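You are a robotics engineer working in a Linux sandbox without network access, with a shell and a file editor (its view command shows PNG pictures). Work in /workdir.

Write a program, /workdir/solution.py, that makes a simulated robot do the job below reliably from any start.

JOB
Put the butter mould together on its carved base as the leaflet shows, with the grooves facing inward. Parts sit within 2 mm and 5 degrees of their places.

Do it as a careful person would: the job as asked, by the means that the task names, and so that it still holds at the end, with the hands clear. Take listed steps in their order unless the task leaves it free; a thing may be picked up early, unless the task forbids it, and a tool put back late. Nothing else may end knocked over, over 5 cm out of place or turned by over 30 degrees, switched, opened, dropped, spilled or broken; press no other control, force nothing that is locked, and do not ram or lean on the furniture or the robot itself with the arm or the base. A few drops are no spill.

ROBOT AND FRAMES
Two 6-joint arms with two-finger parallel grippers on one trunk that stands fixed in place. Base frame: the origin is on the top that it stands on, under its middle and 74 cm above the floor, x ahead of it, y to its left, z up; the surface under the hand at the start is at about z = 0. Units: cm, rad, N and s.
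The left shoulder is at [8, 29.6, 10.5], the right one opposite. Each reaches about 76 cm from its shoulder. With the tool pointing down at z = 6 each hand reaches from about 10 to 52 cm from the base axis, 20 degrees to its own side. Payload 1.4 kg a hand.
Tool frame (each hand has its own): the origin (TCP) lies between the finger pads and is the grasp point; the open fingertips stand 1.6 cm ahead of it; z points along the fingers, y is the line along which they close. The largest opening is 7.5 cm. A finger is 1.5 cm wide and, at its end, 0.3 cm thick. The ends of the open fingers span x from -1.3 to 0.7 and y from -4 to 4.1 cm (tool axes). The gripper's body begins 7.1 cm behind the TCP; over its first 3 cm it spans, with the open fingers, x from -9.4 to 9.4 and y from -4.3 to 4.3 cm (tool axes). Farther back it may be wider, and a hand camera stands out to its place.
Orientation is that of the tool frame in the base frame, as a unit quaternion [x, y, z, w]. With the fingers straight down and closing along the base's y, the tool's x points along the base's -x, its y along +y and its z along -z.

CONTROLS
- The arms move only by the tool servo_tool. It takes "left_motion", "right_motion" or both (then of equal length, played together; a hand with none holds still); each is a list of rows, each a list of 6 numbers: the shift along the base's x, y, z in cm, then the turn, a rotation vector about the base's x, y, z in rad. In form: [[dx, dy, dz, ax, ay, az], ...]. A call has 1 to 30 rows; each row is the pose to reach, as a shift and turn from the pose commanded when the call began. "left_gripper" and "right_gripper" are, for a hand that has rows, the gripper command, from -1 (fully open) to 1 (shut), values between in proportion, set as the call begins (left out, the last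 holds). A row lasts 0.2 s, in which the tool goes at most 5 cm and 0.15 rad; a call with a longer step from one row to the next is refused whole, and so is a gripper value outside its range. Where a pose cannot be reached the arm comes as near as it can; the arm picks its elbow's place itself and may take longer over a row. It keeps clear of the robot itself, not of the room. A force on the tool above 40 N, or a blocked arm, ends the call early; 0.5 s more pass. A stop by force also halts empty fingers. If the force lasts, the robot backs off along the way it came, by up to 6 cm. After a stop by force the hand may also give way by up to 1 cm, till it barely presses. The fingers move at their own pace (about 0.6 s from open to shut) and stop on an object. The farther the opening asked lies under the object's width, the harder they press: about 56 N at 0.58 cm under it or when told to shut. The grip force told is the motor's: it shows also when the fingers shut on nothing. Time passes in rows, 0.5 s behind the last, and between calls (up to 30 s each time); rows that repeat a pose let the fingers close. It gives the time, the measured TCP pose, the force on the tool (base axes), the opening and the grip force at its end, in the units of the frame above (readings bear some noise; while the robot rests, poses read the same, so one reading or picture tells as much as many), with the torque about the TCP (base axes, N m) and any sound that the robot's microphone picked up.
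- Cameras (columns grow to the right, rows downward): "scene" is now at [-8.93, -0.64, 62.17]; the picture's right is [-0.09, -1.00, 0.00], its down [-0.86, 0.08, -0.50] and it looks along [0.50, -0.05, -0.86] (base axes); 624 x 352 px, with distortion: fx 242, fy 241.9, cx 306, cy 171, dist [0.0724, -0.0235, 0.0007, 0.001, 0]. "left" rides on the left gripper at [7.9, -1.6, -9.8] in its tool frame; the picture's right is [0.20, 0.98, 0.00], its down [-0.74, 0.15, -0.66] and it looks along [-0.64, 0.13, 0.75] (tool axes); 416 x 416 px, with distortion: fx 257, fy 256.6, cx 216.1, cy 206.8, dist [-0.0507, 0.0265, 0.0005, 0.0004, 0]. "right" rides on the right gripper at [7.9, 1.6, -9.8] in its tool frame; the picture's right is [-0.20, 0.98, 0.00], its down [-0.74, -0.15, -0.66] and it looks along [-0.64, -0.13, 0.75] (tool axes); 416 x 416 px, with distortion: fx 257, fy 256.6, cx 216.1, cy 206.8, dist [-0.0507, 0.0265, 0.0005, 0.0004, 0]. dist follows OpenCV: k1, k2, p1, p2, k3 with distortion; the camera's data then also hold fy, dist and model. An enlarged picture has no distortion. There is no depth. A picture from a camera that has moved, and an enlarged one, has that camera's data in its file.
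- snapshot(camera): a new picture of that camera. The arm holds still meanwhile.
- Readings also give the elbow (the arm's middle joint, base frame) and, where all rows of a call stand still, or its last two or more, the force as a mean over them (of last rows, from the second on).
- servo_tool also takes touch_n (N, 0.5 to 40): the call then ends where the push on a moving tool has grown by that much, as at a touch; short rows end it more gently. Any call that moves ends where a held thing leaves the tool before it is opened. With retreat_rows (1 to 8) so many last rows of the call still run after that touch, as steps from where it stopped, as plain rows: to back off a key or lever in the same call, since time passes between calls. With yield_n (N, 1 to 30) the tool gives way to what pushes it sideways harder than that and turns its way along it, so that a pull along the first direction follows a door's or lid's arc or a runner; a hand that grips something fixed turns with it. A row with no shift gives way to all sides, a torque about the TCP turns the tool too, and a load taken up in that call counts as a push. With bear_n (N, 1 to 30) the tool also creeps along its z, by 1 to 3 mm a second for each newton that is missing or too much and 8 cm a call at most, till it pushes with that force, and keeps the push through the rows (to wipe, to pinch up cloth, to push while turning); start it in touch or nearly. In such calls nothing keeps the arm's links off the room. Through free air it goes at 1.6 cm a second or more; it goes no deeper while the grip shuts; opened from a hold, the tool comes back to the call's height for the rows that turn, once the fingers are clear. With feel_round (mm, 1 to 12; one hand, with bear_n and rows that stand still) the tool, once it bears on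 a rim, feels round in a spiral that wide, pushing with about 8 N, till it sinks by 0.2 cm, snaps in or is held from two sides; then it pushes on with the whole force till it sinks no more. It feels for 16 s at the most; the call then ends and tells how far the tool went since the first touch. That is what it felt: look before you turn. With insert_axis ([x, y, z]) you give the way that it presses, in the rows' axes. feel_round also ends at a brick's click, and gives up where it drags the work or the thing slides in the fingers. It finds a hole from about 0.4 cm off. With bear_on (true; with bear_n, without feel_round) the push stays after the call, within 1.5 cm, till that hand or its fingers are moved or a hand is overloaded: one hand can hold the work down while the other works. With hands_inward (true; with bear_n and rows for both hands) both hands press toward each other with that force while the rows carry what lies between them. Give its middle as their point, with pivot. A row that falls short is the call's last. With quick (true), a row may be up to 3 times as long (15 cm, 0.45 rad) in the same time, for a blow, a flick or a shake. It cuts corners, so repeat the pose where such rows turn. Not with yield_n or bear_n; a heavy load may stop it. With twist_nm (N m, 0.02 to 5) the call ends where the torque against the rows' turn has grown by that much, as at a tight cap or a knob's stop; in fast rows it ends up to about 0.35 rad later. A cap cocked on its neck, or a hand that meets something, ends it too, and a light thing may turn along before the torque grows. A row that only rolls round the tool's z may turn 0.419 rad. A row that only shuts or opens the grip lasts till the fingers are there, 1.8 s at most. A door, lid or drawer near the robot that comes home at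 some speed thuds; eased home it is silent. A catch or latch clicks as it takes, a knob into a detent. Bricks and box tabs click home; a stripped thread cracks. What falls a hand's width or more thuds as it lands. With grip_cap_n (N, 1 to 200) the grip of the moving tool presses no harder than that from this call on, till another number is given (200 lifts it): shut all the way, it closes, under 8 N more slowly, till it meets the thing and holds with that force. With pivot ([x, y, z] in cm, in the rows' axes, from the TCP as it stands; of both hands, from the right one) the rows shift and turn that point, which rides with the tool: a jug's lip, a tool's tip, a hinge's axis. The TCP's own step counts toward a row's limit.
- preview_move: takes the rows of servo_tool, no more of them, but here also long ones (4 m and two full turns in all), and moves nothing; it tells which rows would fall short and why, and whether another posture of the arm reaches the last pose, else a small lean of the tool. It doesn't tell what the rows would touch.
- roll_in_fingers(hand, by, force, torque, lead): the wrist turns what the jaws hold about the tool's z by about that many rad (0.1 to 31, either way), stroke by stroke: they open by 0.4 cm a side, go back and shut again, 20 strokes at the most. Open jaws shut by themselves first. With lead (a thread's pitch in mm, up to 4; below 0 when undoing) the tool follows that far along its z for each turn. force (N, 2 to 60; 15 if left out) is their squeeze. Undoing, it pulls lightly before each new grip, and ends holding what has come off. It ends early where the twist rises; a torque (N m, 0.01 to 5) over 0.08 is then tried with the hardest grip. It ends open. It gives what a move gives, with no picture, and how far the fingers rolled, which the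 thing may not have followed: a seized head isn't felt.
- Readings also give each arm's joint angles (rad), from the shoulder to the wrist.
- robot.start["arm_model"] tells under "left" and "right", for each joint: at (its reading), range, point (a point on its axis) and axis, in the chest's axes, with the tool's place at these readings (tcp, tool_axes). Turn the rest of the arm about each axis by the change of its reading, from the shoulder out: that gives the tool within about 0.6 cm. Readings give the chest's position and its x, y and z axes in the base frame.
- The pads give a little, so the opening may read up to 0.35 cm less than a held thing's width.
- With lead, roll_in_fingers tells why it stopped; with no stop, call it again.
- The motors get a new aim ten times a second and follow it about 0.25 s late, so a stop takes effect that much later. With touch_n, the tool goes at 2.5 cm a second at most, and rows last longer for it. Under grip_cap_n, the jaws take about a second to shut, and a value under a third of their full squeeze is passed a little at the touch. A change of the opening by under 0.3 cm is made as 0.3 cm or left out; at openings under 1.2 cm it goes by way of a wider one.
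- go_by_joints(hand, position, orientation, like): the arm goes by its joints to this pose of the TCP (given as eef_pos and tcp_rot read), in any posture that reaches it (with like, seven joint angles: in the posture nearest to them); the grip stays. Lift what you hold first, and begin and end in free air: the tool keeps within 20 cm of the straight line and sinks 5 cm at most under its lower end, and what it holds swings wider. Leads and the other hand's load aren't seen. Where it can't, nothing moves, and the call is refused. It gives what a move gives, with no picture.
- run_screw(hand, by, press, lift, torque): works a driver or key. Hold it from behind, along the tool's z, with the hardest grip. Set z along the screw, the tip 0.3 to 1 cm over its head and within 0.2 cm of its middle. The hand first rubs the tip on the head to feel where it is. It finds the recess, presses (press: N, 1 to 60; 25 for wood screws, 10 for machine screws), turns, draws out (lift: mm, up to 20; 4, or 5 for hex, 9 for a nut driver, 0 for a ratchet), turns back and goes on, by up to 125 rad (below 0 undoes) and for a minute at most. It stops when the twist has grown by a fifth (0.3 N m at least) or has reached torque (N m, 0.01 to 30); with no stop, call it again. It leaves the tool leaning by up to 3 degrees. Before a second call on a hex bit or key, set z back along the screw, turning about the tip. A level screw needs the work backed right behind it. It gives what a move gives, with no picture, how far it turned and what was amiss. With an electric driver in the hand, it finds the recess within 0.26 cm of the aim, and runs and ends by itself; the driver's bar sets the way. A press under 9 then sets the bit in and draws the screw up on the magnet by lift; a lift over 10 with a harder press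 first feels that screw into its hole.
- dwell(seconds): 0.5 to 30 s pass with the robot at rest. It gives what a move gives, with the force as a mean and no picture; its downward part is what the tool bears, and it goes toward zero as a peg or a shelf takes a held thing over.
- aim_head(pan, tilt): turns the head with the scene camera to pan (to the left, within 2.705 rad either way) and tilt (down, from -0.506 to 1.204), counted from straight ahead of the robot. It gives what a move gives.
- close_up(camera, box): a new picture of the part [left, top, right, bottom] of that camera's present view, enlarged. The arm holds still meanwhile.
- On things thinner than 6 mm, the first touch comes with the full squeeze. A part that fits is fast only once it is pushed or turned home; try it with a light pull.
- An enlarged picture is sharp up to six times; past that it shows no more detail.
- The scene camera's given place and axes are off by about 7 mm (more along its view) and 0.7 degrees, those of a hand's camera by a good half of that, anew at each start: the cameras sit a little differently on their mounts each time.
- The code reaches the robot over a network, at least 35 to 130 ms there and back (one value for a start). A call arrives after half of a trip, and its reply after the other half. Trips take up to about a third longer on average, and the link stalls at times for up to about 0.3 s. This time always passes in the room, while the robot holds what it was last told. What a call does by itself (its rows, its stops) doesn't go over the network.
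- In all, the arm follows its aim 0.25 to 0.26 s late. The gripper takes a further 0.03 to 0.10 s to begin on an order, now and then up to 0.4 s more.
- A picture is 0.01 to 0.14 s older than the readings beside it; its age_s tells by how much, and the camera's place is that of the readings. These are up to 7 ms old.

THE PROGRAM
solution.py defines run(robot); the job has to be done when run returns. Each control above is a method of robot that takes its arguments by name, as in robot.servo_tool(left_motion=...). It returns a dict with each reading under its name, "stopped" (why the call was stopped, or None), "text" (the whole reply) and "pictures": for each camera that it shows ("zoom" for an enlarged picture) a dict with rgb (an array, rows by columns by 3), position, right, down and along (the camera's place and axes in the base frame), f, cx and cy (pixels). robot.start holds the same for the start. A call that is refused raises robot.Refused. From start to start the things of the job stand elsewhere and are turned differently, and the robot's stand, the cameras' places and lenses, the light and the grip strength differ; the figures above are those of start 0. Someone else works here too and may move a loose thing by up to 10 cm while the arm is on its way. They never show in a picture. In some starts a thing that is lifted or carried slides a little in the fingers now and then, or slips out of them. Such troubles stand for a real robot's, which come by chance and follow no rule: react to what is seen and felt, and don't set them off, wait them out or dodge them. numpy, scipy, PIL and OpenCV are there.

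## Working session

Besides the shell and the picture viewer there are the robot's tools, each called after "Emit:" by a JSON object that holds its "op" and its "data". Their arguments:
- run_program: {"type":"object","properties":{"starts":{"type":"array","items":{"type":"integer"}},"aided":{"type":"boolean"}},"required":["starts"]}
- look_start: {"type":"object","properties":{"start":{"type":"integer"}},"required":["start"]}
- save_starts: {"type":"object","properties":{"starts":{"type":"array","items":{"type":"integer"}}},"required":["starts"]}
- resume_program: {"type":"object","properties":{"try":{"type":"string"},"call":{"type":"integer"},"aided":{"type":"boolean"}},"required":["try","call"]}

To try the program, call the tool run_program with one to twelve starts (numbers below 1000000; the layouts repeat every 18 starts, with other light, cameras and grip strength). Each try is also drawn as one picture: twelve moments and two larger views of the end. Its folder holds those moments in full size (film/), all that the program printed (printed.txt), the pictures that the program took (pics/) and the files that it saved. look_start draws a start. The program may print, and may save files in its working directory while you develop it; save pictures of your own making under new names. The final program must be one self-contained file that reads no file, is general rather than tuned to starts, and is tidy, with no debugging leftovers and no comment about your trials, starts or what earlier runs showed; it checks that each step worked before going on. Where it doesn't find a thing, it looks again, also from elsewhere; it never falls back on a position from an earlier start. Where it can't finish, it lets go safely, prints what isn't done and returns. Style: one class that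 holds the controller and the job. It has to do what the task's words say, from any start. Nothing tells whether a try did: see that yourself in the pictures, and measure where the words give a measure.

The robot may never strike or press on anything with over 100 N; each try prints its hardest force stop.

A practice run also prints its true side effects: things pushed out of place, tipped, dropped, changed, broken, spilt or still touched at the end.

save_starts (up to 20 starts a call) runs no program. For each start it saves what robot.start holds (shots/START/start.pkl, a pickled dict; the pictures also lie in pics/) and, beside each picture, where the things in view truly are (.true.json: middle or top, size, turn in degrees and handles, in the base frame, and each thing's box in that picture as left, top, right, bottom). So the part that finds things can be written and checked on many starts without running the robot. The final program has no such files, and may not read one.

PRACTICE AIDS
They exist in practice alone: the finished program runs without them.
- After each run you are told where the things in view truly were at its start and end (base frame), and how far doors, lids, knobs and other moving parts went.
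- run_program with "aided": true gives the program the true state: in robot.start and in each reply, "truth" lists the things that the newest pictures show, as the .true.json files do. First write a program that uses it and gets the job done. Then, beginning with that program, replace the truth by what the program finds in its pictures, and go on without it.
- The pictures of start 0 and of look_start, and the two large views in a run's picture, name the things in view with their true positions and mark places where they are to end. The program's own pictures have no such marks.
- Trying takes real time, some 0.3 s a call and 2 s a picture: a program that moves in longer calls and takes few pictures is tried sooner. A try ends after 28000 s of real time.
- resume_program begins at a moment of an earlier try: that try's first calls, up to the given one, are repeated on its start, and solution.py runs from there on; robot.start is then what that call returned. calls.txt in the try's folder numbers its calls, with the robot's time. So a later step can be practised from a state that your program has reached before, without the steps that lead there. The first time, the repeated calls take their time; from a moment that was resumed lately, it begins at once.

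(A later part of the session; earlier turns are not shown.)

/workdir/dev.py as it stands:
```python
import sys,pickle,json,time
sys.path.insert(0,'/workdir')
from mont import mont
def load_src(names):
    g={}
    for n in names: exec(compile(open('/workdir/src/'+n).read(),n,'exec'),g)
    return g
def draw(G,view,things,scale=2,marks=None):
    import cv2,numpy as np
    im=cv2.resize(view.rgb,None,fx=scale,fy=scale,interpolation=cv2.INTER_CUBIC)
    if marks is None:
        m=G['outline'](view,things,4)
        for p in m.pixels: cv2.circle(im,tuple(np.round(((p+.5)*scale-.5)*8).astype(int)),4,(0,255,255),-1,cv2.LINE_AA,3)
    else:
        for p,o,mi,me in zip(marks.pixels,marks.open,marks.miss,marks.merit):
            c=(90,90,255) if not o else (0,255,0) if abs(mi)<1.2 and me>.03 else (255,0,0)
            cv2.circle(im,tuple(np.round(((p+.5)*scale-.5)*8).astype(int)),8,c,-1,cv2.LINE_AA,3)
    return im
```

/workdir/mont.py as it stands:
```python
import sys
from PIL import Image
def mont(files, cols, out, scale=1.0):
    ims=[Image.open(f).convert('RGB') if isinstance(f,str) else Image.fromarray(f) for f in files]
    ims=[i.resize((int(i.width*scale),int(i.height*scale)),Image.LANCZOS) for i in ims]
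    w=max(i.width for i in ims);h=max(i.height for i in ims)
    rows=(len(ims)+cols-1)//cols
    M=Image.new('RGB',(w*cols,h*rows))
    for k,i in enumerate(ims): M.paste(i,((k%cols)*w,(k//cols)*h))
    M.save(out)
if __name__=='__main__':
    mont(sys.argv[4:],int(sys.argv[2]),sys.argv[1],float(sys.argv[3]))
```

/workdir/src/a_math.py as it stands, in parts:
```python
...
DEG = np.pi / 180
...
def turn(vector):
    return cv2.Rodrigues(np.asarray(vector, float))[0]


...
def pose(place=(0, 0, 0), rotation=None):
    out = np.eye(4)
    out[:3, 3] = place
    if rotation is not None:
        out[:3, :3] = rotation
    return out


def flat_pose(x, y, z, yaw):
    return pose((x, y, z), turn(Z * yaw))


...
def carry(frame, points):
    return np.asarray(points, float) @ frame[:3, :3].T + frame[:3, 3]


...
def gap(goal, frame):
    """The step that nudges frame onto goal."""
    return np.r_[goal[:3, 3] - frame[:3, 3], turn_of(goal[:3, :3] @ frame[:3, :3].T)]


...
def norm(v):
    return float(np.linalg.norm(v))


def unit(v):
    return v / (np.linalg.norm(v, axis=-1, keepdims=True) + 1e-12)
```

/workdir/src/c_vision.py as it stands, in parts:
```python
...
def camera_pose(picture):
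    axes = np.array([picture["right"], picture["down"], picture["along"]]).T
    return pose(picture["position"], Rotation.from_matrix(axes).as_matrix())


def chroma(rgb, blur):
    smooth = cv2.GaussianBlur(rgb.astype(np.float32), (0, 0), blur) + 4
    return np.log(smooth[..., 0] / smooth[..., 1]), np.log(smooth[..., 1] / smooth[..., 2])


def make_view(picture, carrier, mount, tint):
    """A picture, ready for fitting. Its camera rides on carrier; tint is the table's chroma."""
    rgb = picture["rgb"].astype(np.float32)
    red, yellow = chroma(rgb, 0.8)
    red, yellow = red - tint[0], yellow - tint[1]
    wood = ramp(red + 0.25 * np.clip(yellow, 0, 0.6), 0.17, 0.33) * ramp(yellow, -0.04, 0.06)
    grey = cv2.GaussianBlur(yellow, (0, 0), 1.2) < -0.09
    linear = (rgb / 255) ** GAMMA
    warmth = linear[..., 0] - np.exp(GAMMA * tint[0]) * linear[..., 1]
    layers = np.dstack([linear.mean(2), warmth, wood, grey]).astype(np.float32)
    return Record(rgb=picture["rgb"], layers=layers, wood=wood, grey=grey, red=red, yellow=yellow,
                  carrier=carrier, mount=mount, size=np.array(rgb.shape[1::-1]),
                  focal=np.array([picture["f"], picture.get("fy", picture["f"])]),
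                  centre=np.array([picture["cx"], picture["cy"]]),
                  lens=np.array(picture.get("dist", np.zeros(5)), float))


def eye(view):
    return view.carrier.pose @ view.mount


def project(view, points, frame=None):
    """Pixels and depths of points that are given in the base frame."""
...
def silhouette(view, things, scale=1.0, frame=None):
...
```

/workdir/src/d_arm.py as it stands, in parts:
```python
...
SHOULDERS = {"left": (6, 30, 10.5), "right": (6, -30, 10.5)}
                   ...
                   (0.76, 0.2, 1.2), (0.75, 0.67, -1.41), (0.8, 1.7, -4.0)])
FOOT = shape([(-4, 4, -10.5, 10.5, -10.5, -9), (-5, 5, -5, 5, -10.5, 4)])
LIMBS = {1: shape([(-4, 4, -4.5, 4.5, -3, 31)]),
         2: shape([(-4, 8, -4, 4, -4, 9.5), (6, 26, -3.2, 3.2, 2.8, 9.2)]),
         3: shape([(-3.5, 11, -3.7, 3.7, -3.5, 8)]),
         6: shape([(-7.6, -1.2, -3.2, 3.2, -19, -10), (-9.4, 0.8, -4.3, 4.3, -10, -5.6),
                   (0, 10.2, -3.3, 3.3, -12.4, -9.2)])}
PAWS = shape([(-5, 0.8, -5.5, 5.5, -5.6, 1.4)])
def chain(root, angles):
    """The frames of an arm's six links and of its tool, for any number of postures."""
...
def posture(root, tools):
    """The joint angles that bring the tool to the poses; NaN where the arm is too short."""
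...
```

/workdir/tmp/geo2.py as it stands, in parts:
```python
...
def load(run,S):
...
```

View /workdir/tmp/a.png

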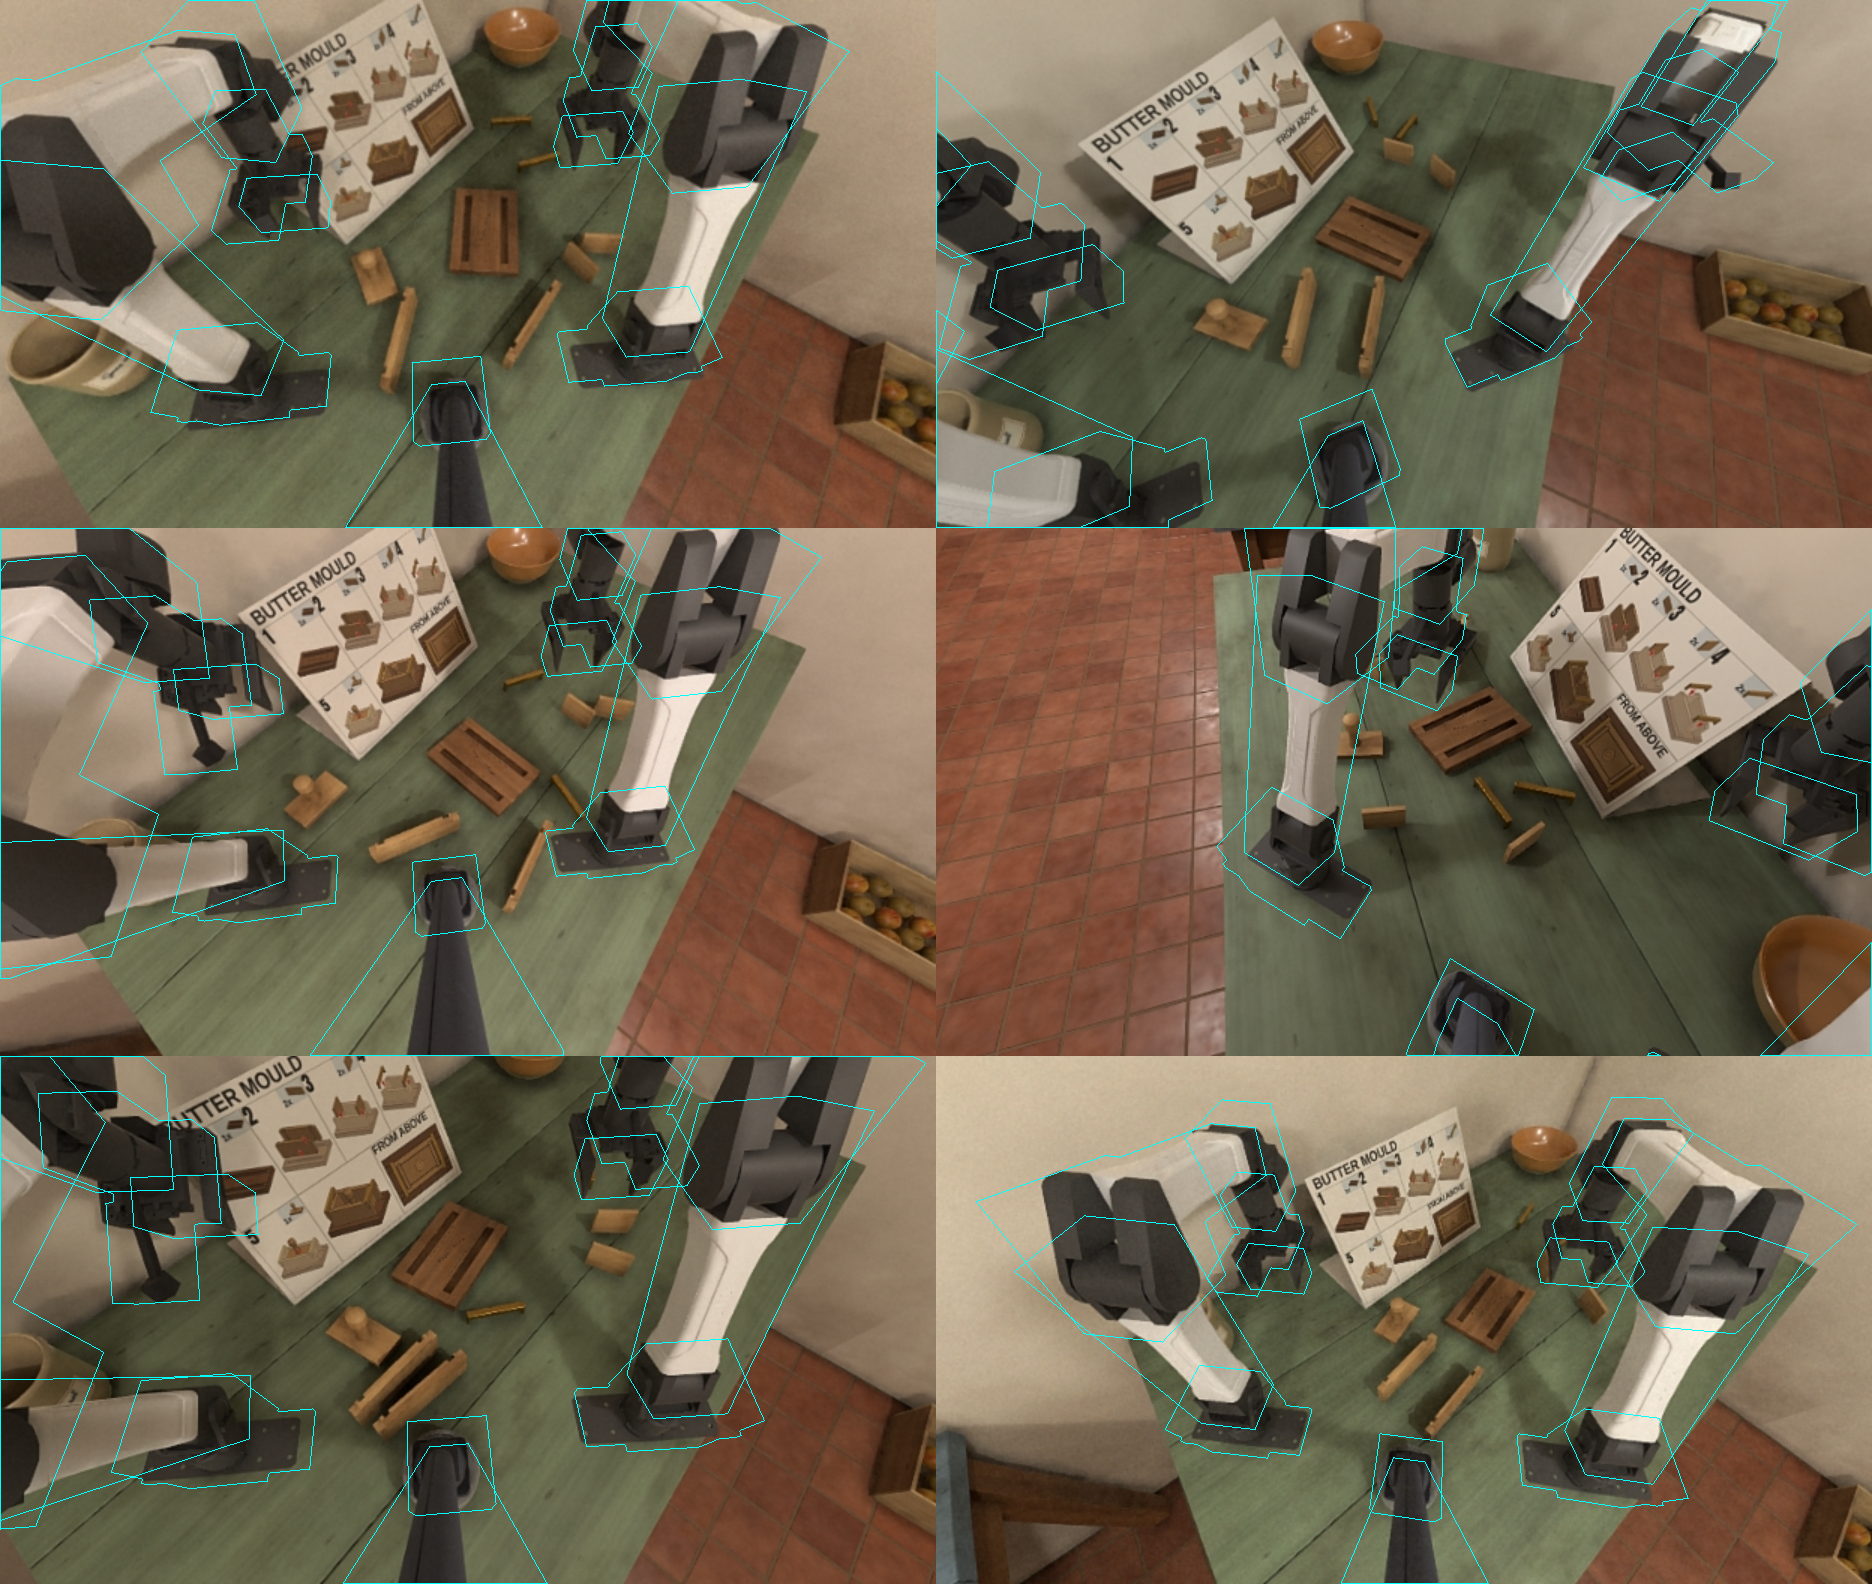

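```bash
cd /workdir && cat > src/b_shapes.py <<'E'


# ---------------------------------------------------------------- shapes

def mirrored(boxes, axis):
    """The boxes (x0, x1, y0, y1, z0, z1) together with their mirror images along the axis."""
    flipped = [list(box) for box in boxes]
    for box in flipped:
        box[2 * axis:2 * axis + 2] = -box[2 * axis + 1], -box[2 * axis]
    return boxes + flipped


def creases(boxes):
    """The straight edges of a union of boxes, as pairs of end points."""
    cuts = [np.unique(boxes[:, :, axis].round(4)) for axis in range(3)]
    middles = np.stack(np.meshgrid(*[(c[1:] + c[:-1]) / 2 for c in cuts], indexing="ij"), -1)[..., None, :]
    filled = np.pad(((middles > boxes[:, 0]) & (middles < boxes[:, 1])).all(-1).any(-1), 1)
    edges = []
    for a, b, c in ((0, 1, 2), (1, 2, 0), (2, 0, 1)):
        cells = filled.transpose(a, b, c).astype(int)
        code = cells[:, :-1, :-1] + 2 * cells[:, 1:, :-1] + 4 * cells[:, :-1, 1:] + 8 * cells[:, 1:, 1:]
        code[np.isin(code, (3, 5, 10, 12, 15))] = 0
        for j, k in zip(*np.nonzero(code.any(0))):
            ends = np.flatnonzero(np.diff(code[:, j, k]))
            for i0, i1 in zip(ends, ends[1:]):
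                if code[i0 + 1, j, k]:
                    edge = np.zeros((2, 3))
                    edge[:, a], edge[:, b], edge[:, c] = (cuts[a][i0], cuts[a][i1]), cuts[b][j], cuts[c][k]
                    edges.append(edge)
    return np.array(edges)


def corners(box):
    return np.array(list(itertools.product(*box.T)))


def shape(boxes, posts=()):
    """A solid of boxes and upright round posts (radius, z0, z1)."""
    sharp = np.array(boxes, float).reshape(-1, 3, 2).transpose(0, 2, 1)
    solid = np.array(list(sharp) + [[(-r, -r, z0), (r, r, z1)] for r, z0, z1 in posts])
    ring = np.array([turn(Z * a) @ X for a in np.arange(10) * np.pi / 5])
    hulls = [corners(box) for box in sharp]
    hulls += [np.r_[ring * r + Z * z0, ring * r + Z * z1] for r, z0, z1 in posts]
    bounds = np.array([solid[:, 0].min(0), solid[:, 1].max(0)])
    return Record(boxes=solid, sharp=len(sharp), edges=creases(sharp), hulls=hulls, bounds=bounds)


def block(frame, *boxes):
    return Record(pose=frame, shape=shape(boxes))


SHAPES = {
    "base": shape([(-9.8, 9.8, -6.4, 6.4, 0, 1.4), (-9.8, 9.8, -2.92, 2.92, 0, 2.2)]
                  + mirrored([(-9.8, 9.8, 4.48, 6.4, 0, 2.2)], 1) + mirrored([(8.08, 9.8, -6.4, 6.4, 0, 2.2)], 0)),
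    "side": shape([(-8, 8, -0.7, 0.18, 0, 5.8), (-6.8, 6.8, -0.7, 0.18, 0, 6.2), (-5.32, 5.32, -0.7, 0.7, 0, 6.2)]
                  + mirrored([(6.28, 6.8, -0.7, 0.7, 0, 6.2), (6.28, 8, -0.7, 0.7, 0, 5.8)], 0)),
    "board": shape([(-0.4, 0.4, -3.45, 3.45, 0, 5.4)]),
    "tie": shape([(-0.55, 0.55, -4.85, 4.85, 1.55, 2.6)] + mirrored([(-0.55, 0.55, 4.46, 4.85, 0, 2.6)], 1)),
    "plunger": shape([(-5.32, 5.32, -2.92, 2.92, 0, 1.25)], [(0.9, 1.25, 5.6), (1.5, 5.6, 8.4)]),
}
E
cat > src/e_room.py <<'E'


# ---------------------------------------------------------------- the room

CELL = 0.5
MAP_CORNER = np.array([-30.0, -90.0])
MAP_SIZE = (300, 360)
POLE = [block(np.eye(4), (-5, 4.5, -4.8, 4.8, 0, 9)),
        block(pose((0, 0, 5), turn(Y * -0.3)), (-3.5, 3.5, -3.5, 3.5, 0, 70))]


def map_layers(view, robot):
    """Seen from above: where the picture shows the table, something pale, the floor, or anything else."""
    cells = np.stack(np.meshgrid(*map(np.arange, MAP_SIZE), [0]), -1)[:, :, 0] * CELL + np.r_[MAP_CORNER, 0]
    pixels, depth = project(view, cells)
    shown = cv2.dilate(silhouette(view, robot), np.ones((7, 7))) == 0
    table = np.hypot(view.red, view.yellow) < 0.11
    pale = ~table & (view.red < 0.25) & (view.yellow < 0)
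    floor = view.red - view.yellow > 0.36
    classes = np.dstack([table, pale, floor, ~table]) & shown[..., None]
    pixels = pixels.astype(np.float32)
    layers = cv2.remap(classes.astype(np.float32), pixels[..., 0], pixels[..., 1], cv2.INTER_LINEAR)
    return (layers > 0.5) & (depth > 20)[..., None]


def cell_place(cells):
    return np.asarray(cells, float) * CELL + MAP_CORNER


def disc(radius):
    size = 2 * round(radius / CELL) + 1
    return cv2.getStructuringElement(cv2.MORPH_ELLIPSE, (size, size))


def table_outline(layers):
    """The table's corners, in map cells."""
    table = cv2.morphologyEx(layers[..., 0].astype(np.uint8), cv2.MORPH_OPEN, disc(1))
    _, labels, stats, _ = cv2.connectedComponentsWithStats(table)
    large = 1 + np.flatnonzero(stats[1:, cv2.CC_STAT_AREA] * CELL ** 2 > 40)
    if not len(large):
        raise RuntimeError("the table is not in view")
    return cv2.approxPolyDP(cv2.convexHull(cv2.findNonZero(np.isin(labels, large).astype(np.uint8))), 4, True)[:, 0]


def find_walls(layers, rim):
    """A wall stands on each edge of the table behind which there is something pale and no floor."""
    walls = []
    for start, end in zip(rim, np.roll(rim, -1, 0)):
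        along = unit(end - start)
        outward = np.array([along[1], -along[0]])
        probes = (np.linspace(start, end, 60) + outward * 3 / CELL).astype(int)
        probes = probes[((probes >= 0) & (probes < MAP_SIZE)).all(1)]
        _, pale, floor, _ = layers[probes[:, 1], probes[:, 0]].sum(0) * norm(end - start) * CELL / 60
        if pale > 10 and floor < 0.1 * pale:
            frame = flat_pose(*cell_place((start + end) / 2), 0, np.arctan2(outward[1], outward[0]))
            walls.append(block(frame, (-1.5, 50, -100, 100, -50, 150)))
    return walls


def find_leaflet(layers, inside):
    """The leaflet, from its foot: a straight pale edge of 42 cm with table before and beside it."""
    pale = layers[..., 1] & (cv2.erode(inside, disc(4)) > 0)
    evidence = pale.astype(np.float32) - layers[..., 0]
    x, y = np.meshgrid(*[np.arange(-48, 49) * CELL] * 2)
    best = (0, None)
    for yaw in np.arange(-180, 180, 2) * DEG:
        along, behind = x * np.cos(yaw) + y * np.sin(yaw), y * np.cos(yaw) - x * np.sin(yaw)
        face = (np.abs(along) < 21) & (behind > 0) & (behind < 1.5)
        around = (np.abs(along) < 23) & (behind > -1.5) & (behind < np.where(np.abs(along) < 21, 0, 1))
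        pattern = np.where(face, 1 / face.sum(), -0.3 * around / around.sum()).astype(np.float32)
        _, score, _, cell = cv2.minMaxLoc(cv2.matchTemplate(evidence, pattern, cv2.TM_CCORR))
        if score > best[0]:
            best = (score, flat_pose(*cell_place(np.add(cell, 48)), 0, yaw))
    if best[0] < 0.7:
        return []
    return [block(best[1] @ pose(rotation=turn(X * -27 * DEG)), (-22, 22, -1, 25, -12, 31))]


def find_clutter(layers, free):
    """Low blocks round whatever else covers the table where it should be free."""
    rest = cv2.morphologyEx((layers[..., 3] & free).astype(np.uint8), cv2.MORPH_OPEN, disc(1.5))
    clutter = []
    for contour in cv2.findContours(rest, cv2.RETR_EXTERNAL, cv2.CHAIN_APPROX_SIMPLE)[0]:
        if cv2.contourArea(contour) * CELL ** 2 > 25:
            middle, size, angle = cv2.minAreaRect(contour)
            a, b = np.array(size) * CELL / 2 + 1
            clutter.append(block(flat_pose(*cell_place(middle), 0, angle * DEG), (-a, a, -b, b, 0, 13)))
    return clutter
E
python3 - <<'E'
import re
s=open('/workdir/src/d_arm.py').read()
s=s.replace("(-4, 4, -10.5, 10.5, -10.5, -9)","(-5, 3.3, -10.3, 10.3, -10.5, -9)")
open('/workdir/src/d_arm.py','w').write(s)
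s=open('/workdir/src/c_vision.py').read()
s=s.replace('''def make_view(picture, carrier, mount, tint):
    """A picture, ready for fitting. Its camera rides on carrier; tint is the table's chroma."""
    rgb = picture["rgb"].astype(np.float32)
    red, yellow = chroma(rgb, 0.8)
''','''def table_tint(rgb, tint):
    """The chroma of the green table top in this picture, sought from a first guess."""
    samples = np.dstack(chroma(rgb, 2))[::4, ::4].reshape(-1, 2)
    samples = samples[samples[:, 1] - samples[:, 0] > 0.14]
    for radius in (0.2, 0.12, 0.08):
        close = samples[np.linalg.norm(samples - tint, axis=1) < radius]
        if len(close) > 300:
            tint = np.median(close, 0)
    return tint


def make_view(picture, carrier, mount, tint):
    """A picture, ready for fitting. Its camera rides on carrier; tint is the table's chroma."""
    rgb = picture["rgb"].astype(np.float32)
    red, yellow = chroma(rgb, 0.8)
''')
open('/workdir/src/c_vision.py','w').write(s)
E
cat > tmp/t_room.py <<'E'
import sys; sys.path.insert(0,'/workdir')
from dev import *
G=load_src(['a_math.py','b_shapes.py','c_vision.py','d_arm.py','e_room.py']); globals().update(G)
np.set_printoptions(precision=2,suppress=True,linewidth=170)
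LAY=pickle.load(open('tmp/layouts.pkl','rb'))
ims=[]
for s in range(18):
    st=pickle.load(open(f'shots/{s}/start.pkl','rb')); pic=st['pictures']['scene']
    tint=table_tint(pic['rgb'],np.array([0,.3]))
    v=make_view(pic,Record(pose=np.eye(4)),camera_pose(pic),tint)
    th=list(POLE)
    for h in('left','right'):
        T=pose(st[h+'_eef_pos'],Rotation.from_quat(st[h+'_tcp_rot']).as_matrix()); r=pose(SHOULDERS[h])
        F=chain(r,posture(r,T))
        th+=[Record(shape=FOOT,pose=r),Record(shape=PAWS,pose=F[6])]+[Record(shape=x,pose=F[i]) for i,x in LIMBS.items()]
    t=time.time()
    L=map_layers(v,th); rim=table_outline(L); inside=cv2.fillConvexPoly(np.zeros(L.shape[:2],np.uint8),rim,1)
    W=find_walls(L,rim); F=find_leaflet(L,inside)
    im=np.zeros(L.shape[:2]+(3,),np.uint8); im[L[...,3]]=(200,140,40); im[L[...,0]]=(0,110,0); im[L[...,1]]=(200,200,200); im[L[...,2]]=(160,40,40)
    cv2.polylines(im,[rim],True,(255,255,0))
    for w in W: cv2.polylines(im,[((carry(w.pose,[(0,-100,0),(0,100,0)])[:,:2]-MAP_CORNER)/CELL).astype('i4')],False,(255,0,255))
    for w in F: cv2.polylines(im,[((carry(w.pose,[(-21,0,0),(21,0,0)])[:,:2]-MAP_CORNER)/CELL).astype('i4')],False,(0,0,255),2)
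    lf=[o for o in LAY[s] if 'leaflet' in o['name']][0]; T=flat_pose(*lf['centre'][:2],0,lf['yaw']*DEG)@pose((0,-9.65,0),turn(X*-27*DEG))
    print(s,tint,len(W),[np.r_[gap(f.pose,T)[:3],gap(f.pose,T)[3:]/DEG] for f in F],round(time.time()-t,2))
    ims.append(np.ascontiguousarray(im.transpose(1,0,2)[::-1,::-1]))
mont(ims,5,'tmp/a.png')
E
python3 tmp/t_room.py
```

```text
0 [-0.02  0.32] 2 [array([-0.12, -1.24,  0.  , -0.  , -0.  ,  1.  ])] 0.25
1 [-0.04  0.3 ] 1 [array([-0.2 ,  0.46,  0.  ,  0.  ,  0.  ,  0.  ])] 0.22
2 [-0.02  0.32] 1 [array([ 3.74, -0.6 ,  0.  , -0.  , -0.  ,  2.  ])] 0.23
3 [-0.06  0.29] 2 [array([-1.9 ,  0.97,  0.  , -0.  ,  0.  , -1.  ])] 0.24
4 [-0.02  0.31] 1 [array([ 0.62,  0.12,  0.  ,  0.  ,  0.  , -1.  ])] 0.25
5 [-0.05  0.28] 1 [array([ 1.32, -0.78,  0.  , -0.  , -0.  ,  1.  ])] 0.25
6 [-0.   0.3] 1 [array([ 1.6 , -0.66,  0.  ,  0.  ,  0.  ,  0.  ])] 0.24
7 [-0.02  0.27] 1 [array([ 2.08,  0.04,  0.  ,  0.  , -0.  , -1.  ])] 0.24
8 [-0.06  0.28] 1 [array([ 0.18, -1.04,  0.  , -0.  , -0.  ,  1.  ])] 0.23
9 [-0.01  0.33] 1 [array([0.04, 1.7 , 0.  , 0.  , 0.  , 0.  ])] 0.23
10 [-0.04  0.28] 1 [array([0.74, 1.  , 0.  , 0.  , 0.  , 0.  ])] 0.24
11 [0.03 0.33] 2 [array([ 0.4 ,  0.37,  0.  , -0.  , -0.  ,  1.  ])] 0.25
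12 [-0.03  0.32] 1 [array([0.2 , 0.46, 0.  , 0.  , 0.  , 0.  ])] 0.24
13 [-0.06  0.27] 1 [array([-0.06,  0.2 ,  0.  , -0.  , -0.  ,  2.  ])] 0.23
14 [-0.03  0.29] 1 [array([ 1.74, -0.5 ,  0.  ,  0.  ,  0.  ,  0.  ])] 0.23
15 [-0.04  0.31] 1 [array([ 1.13, -0.52,  0.  ,  0.  ,  0.  ,  1.  ])] 0.23
16 [-0.06  0.27] 1 [array([ 0.12, -0.02,  0.  , -0.  , -0.  ,  1.  ])] 0.24
17 [-0.05  0.29] 1 [array([-0.5 ,  0.24,  0.  ,  0.  ,  0.  ,  0.  ])] 0.24
```

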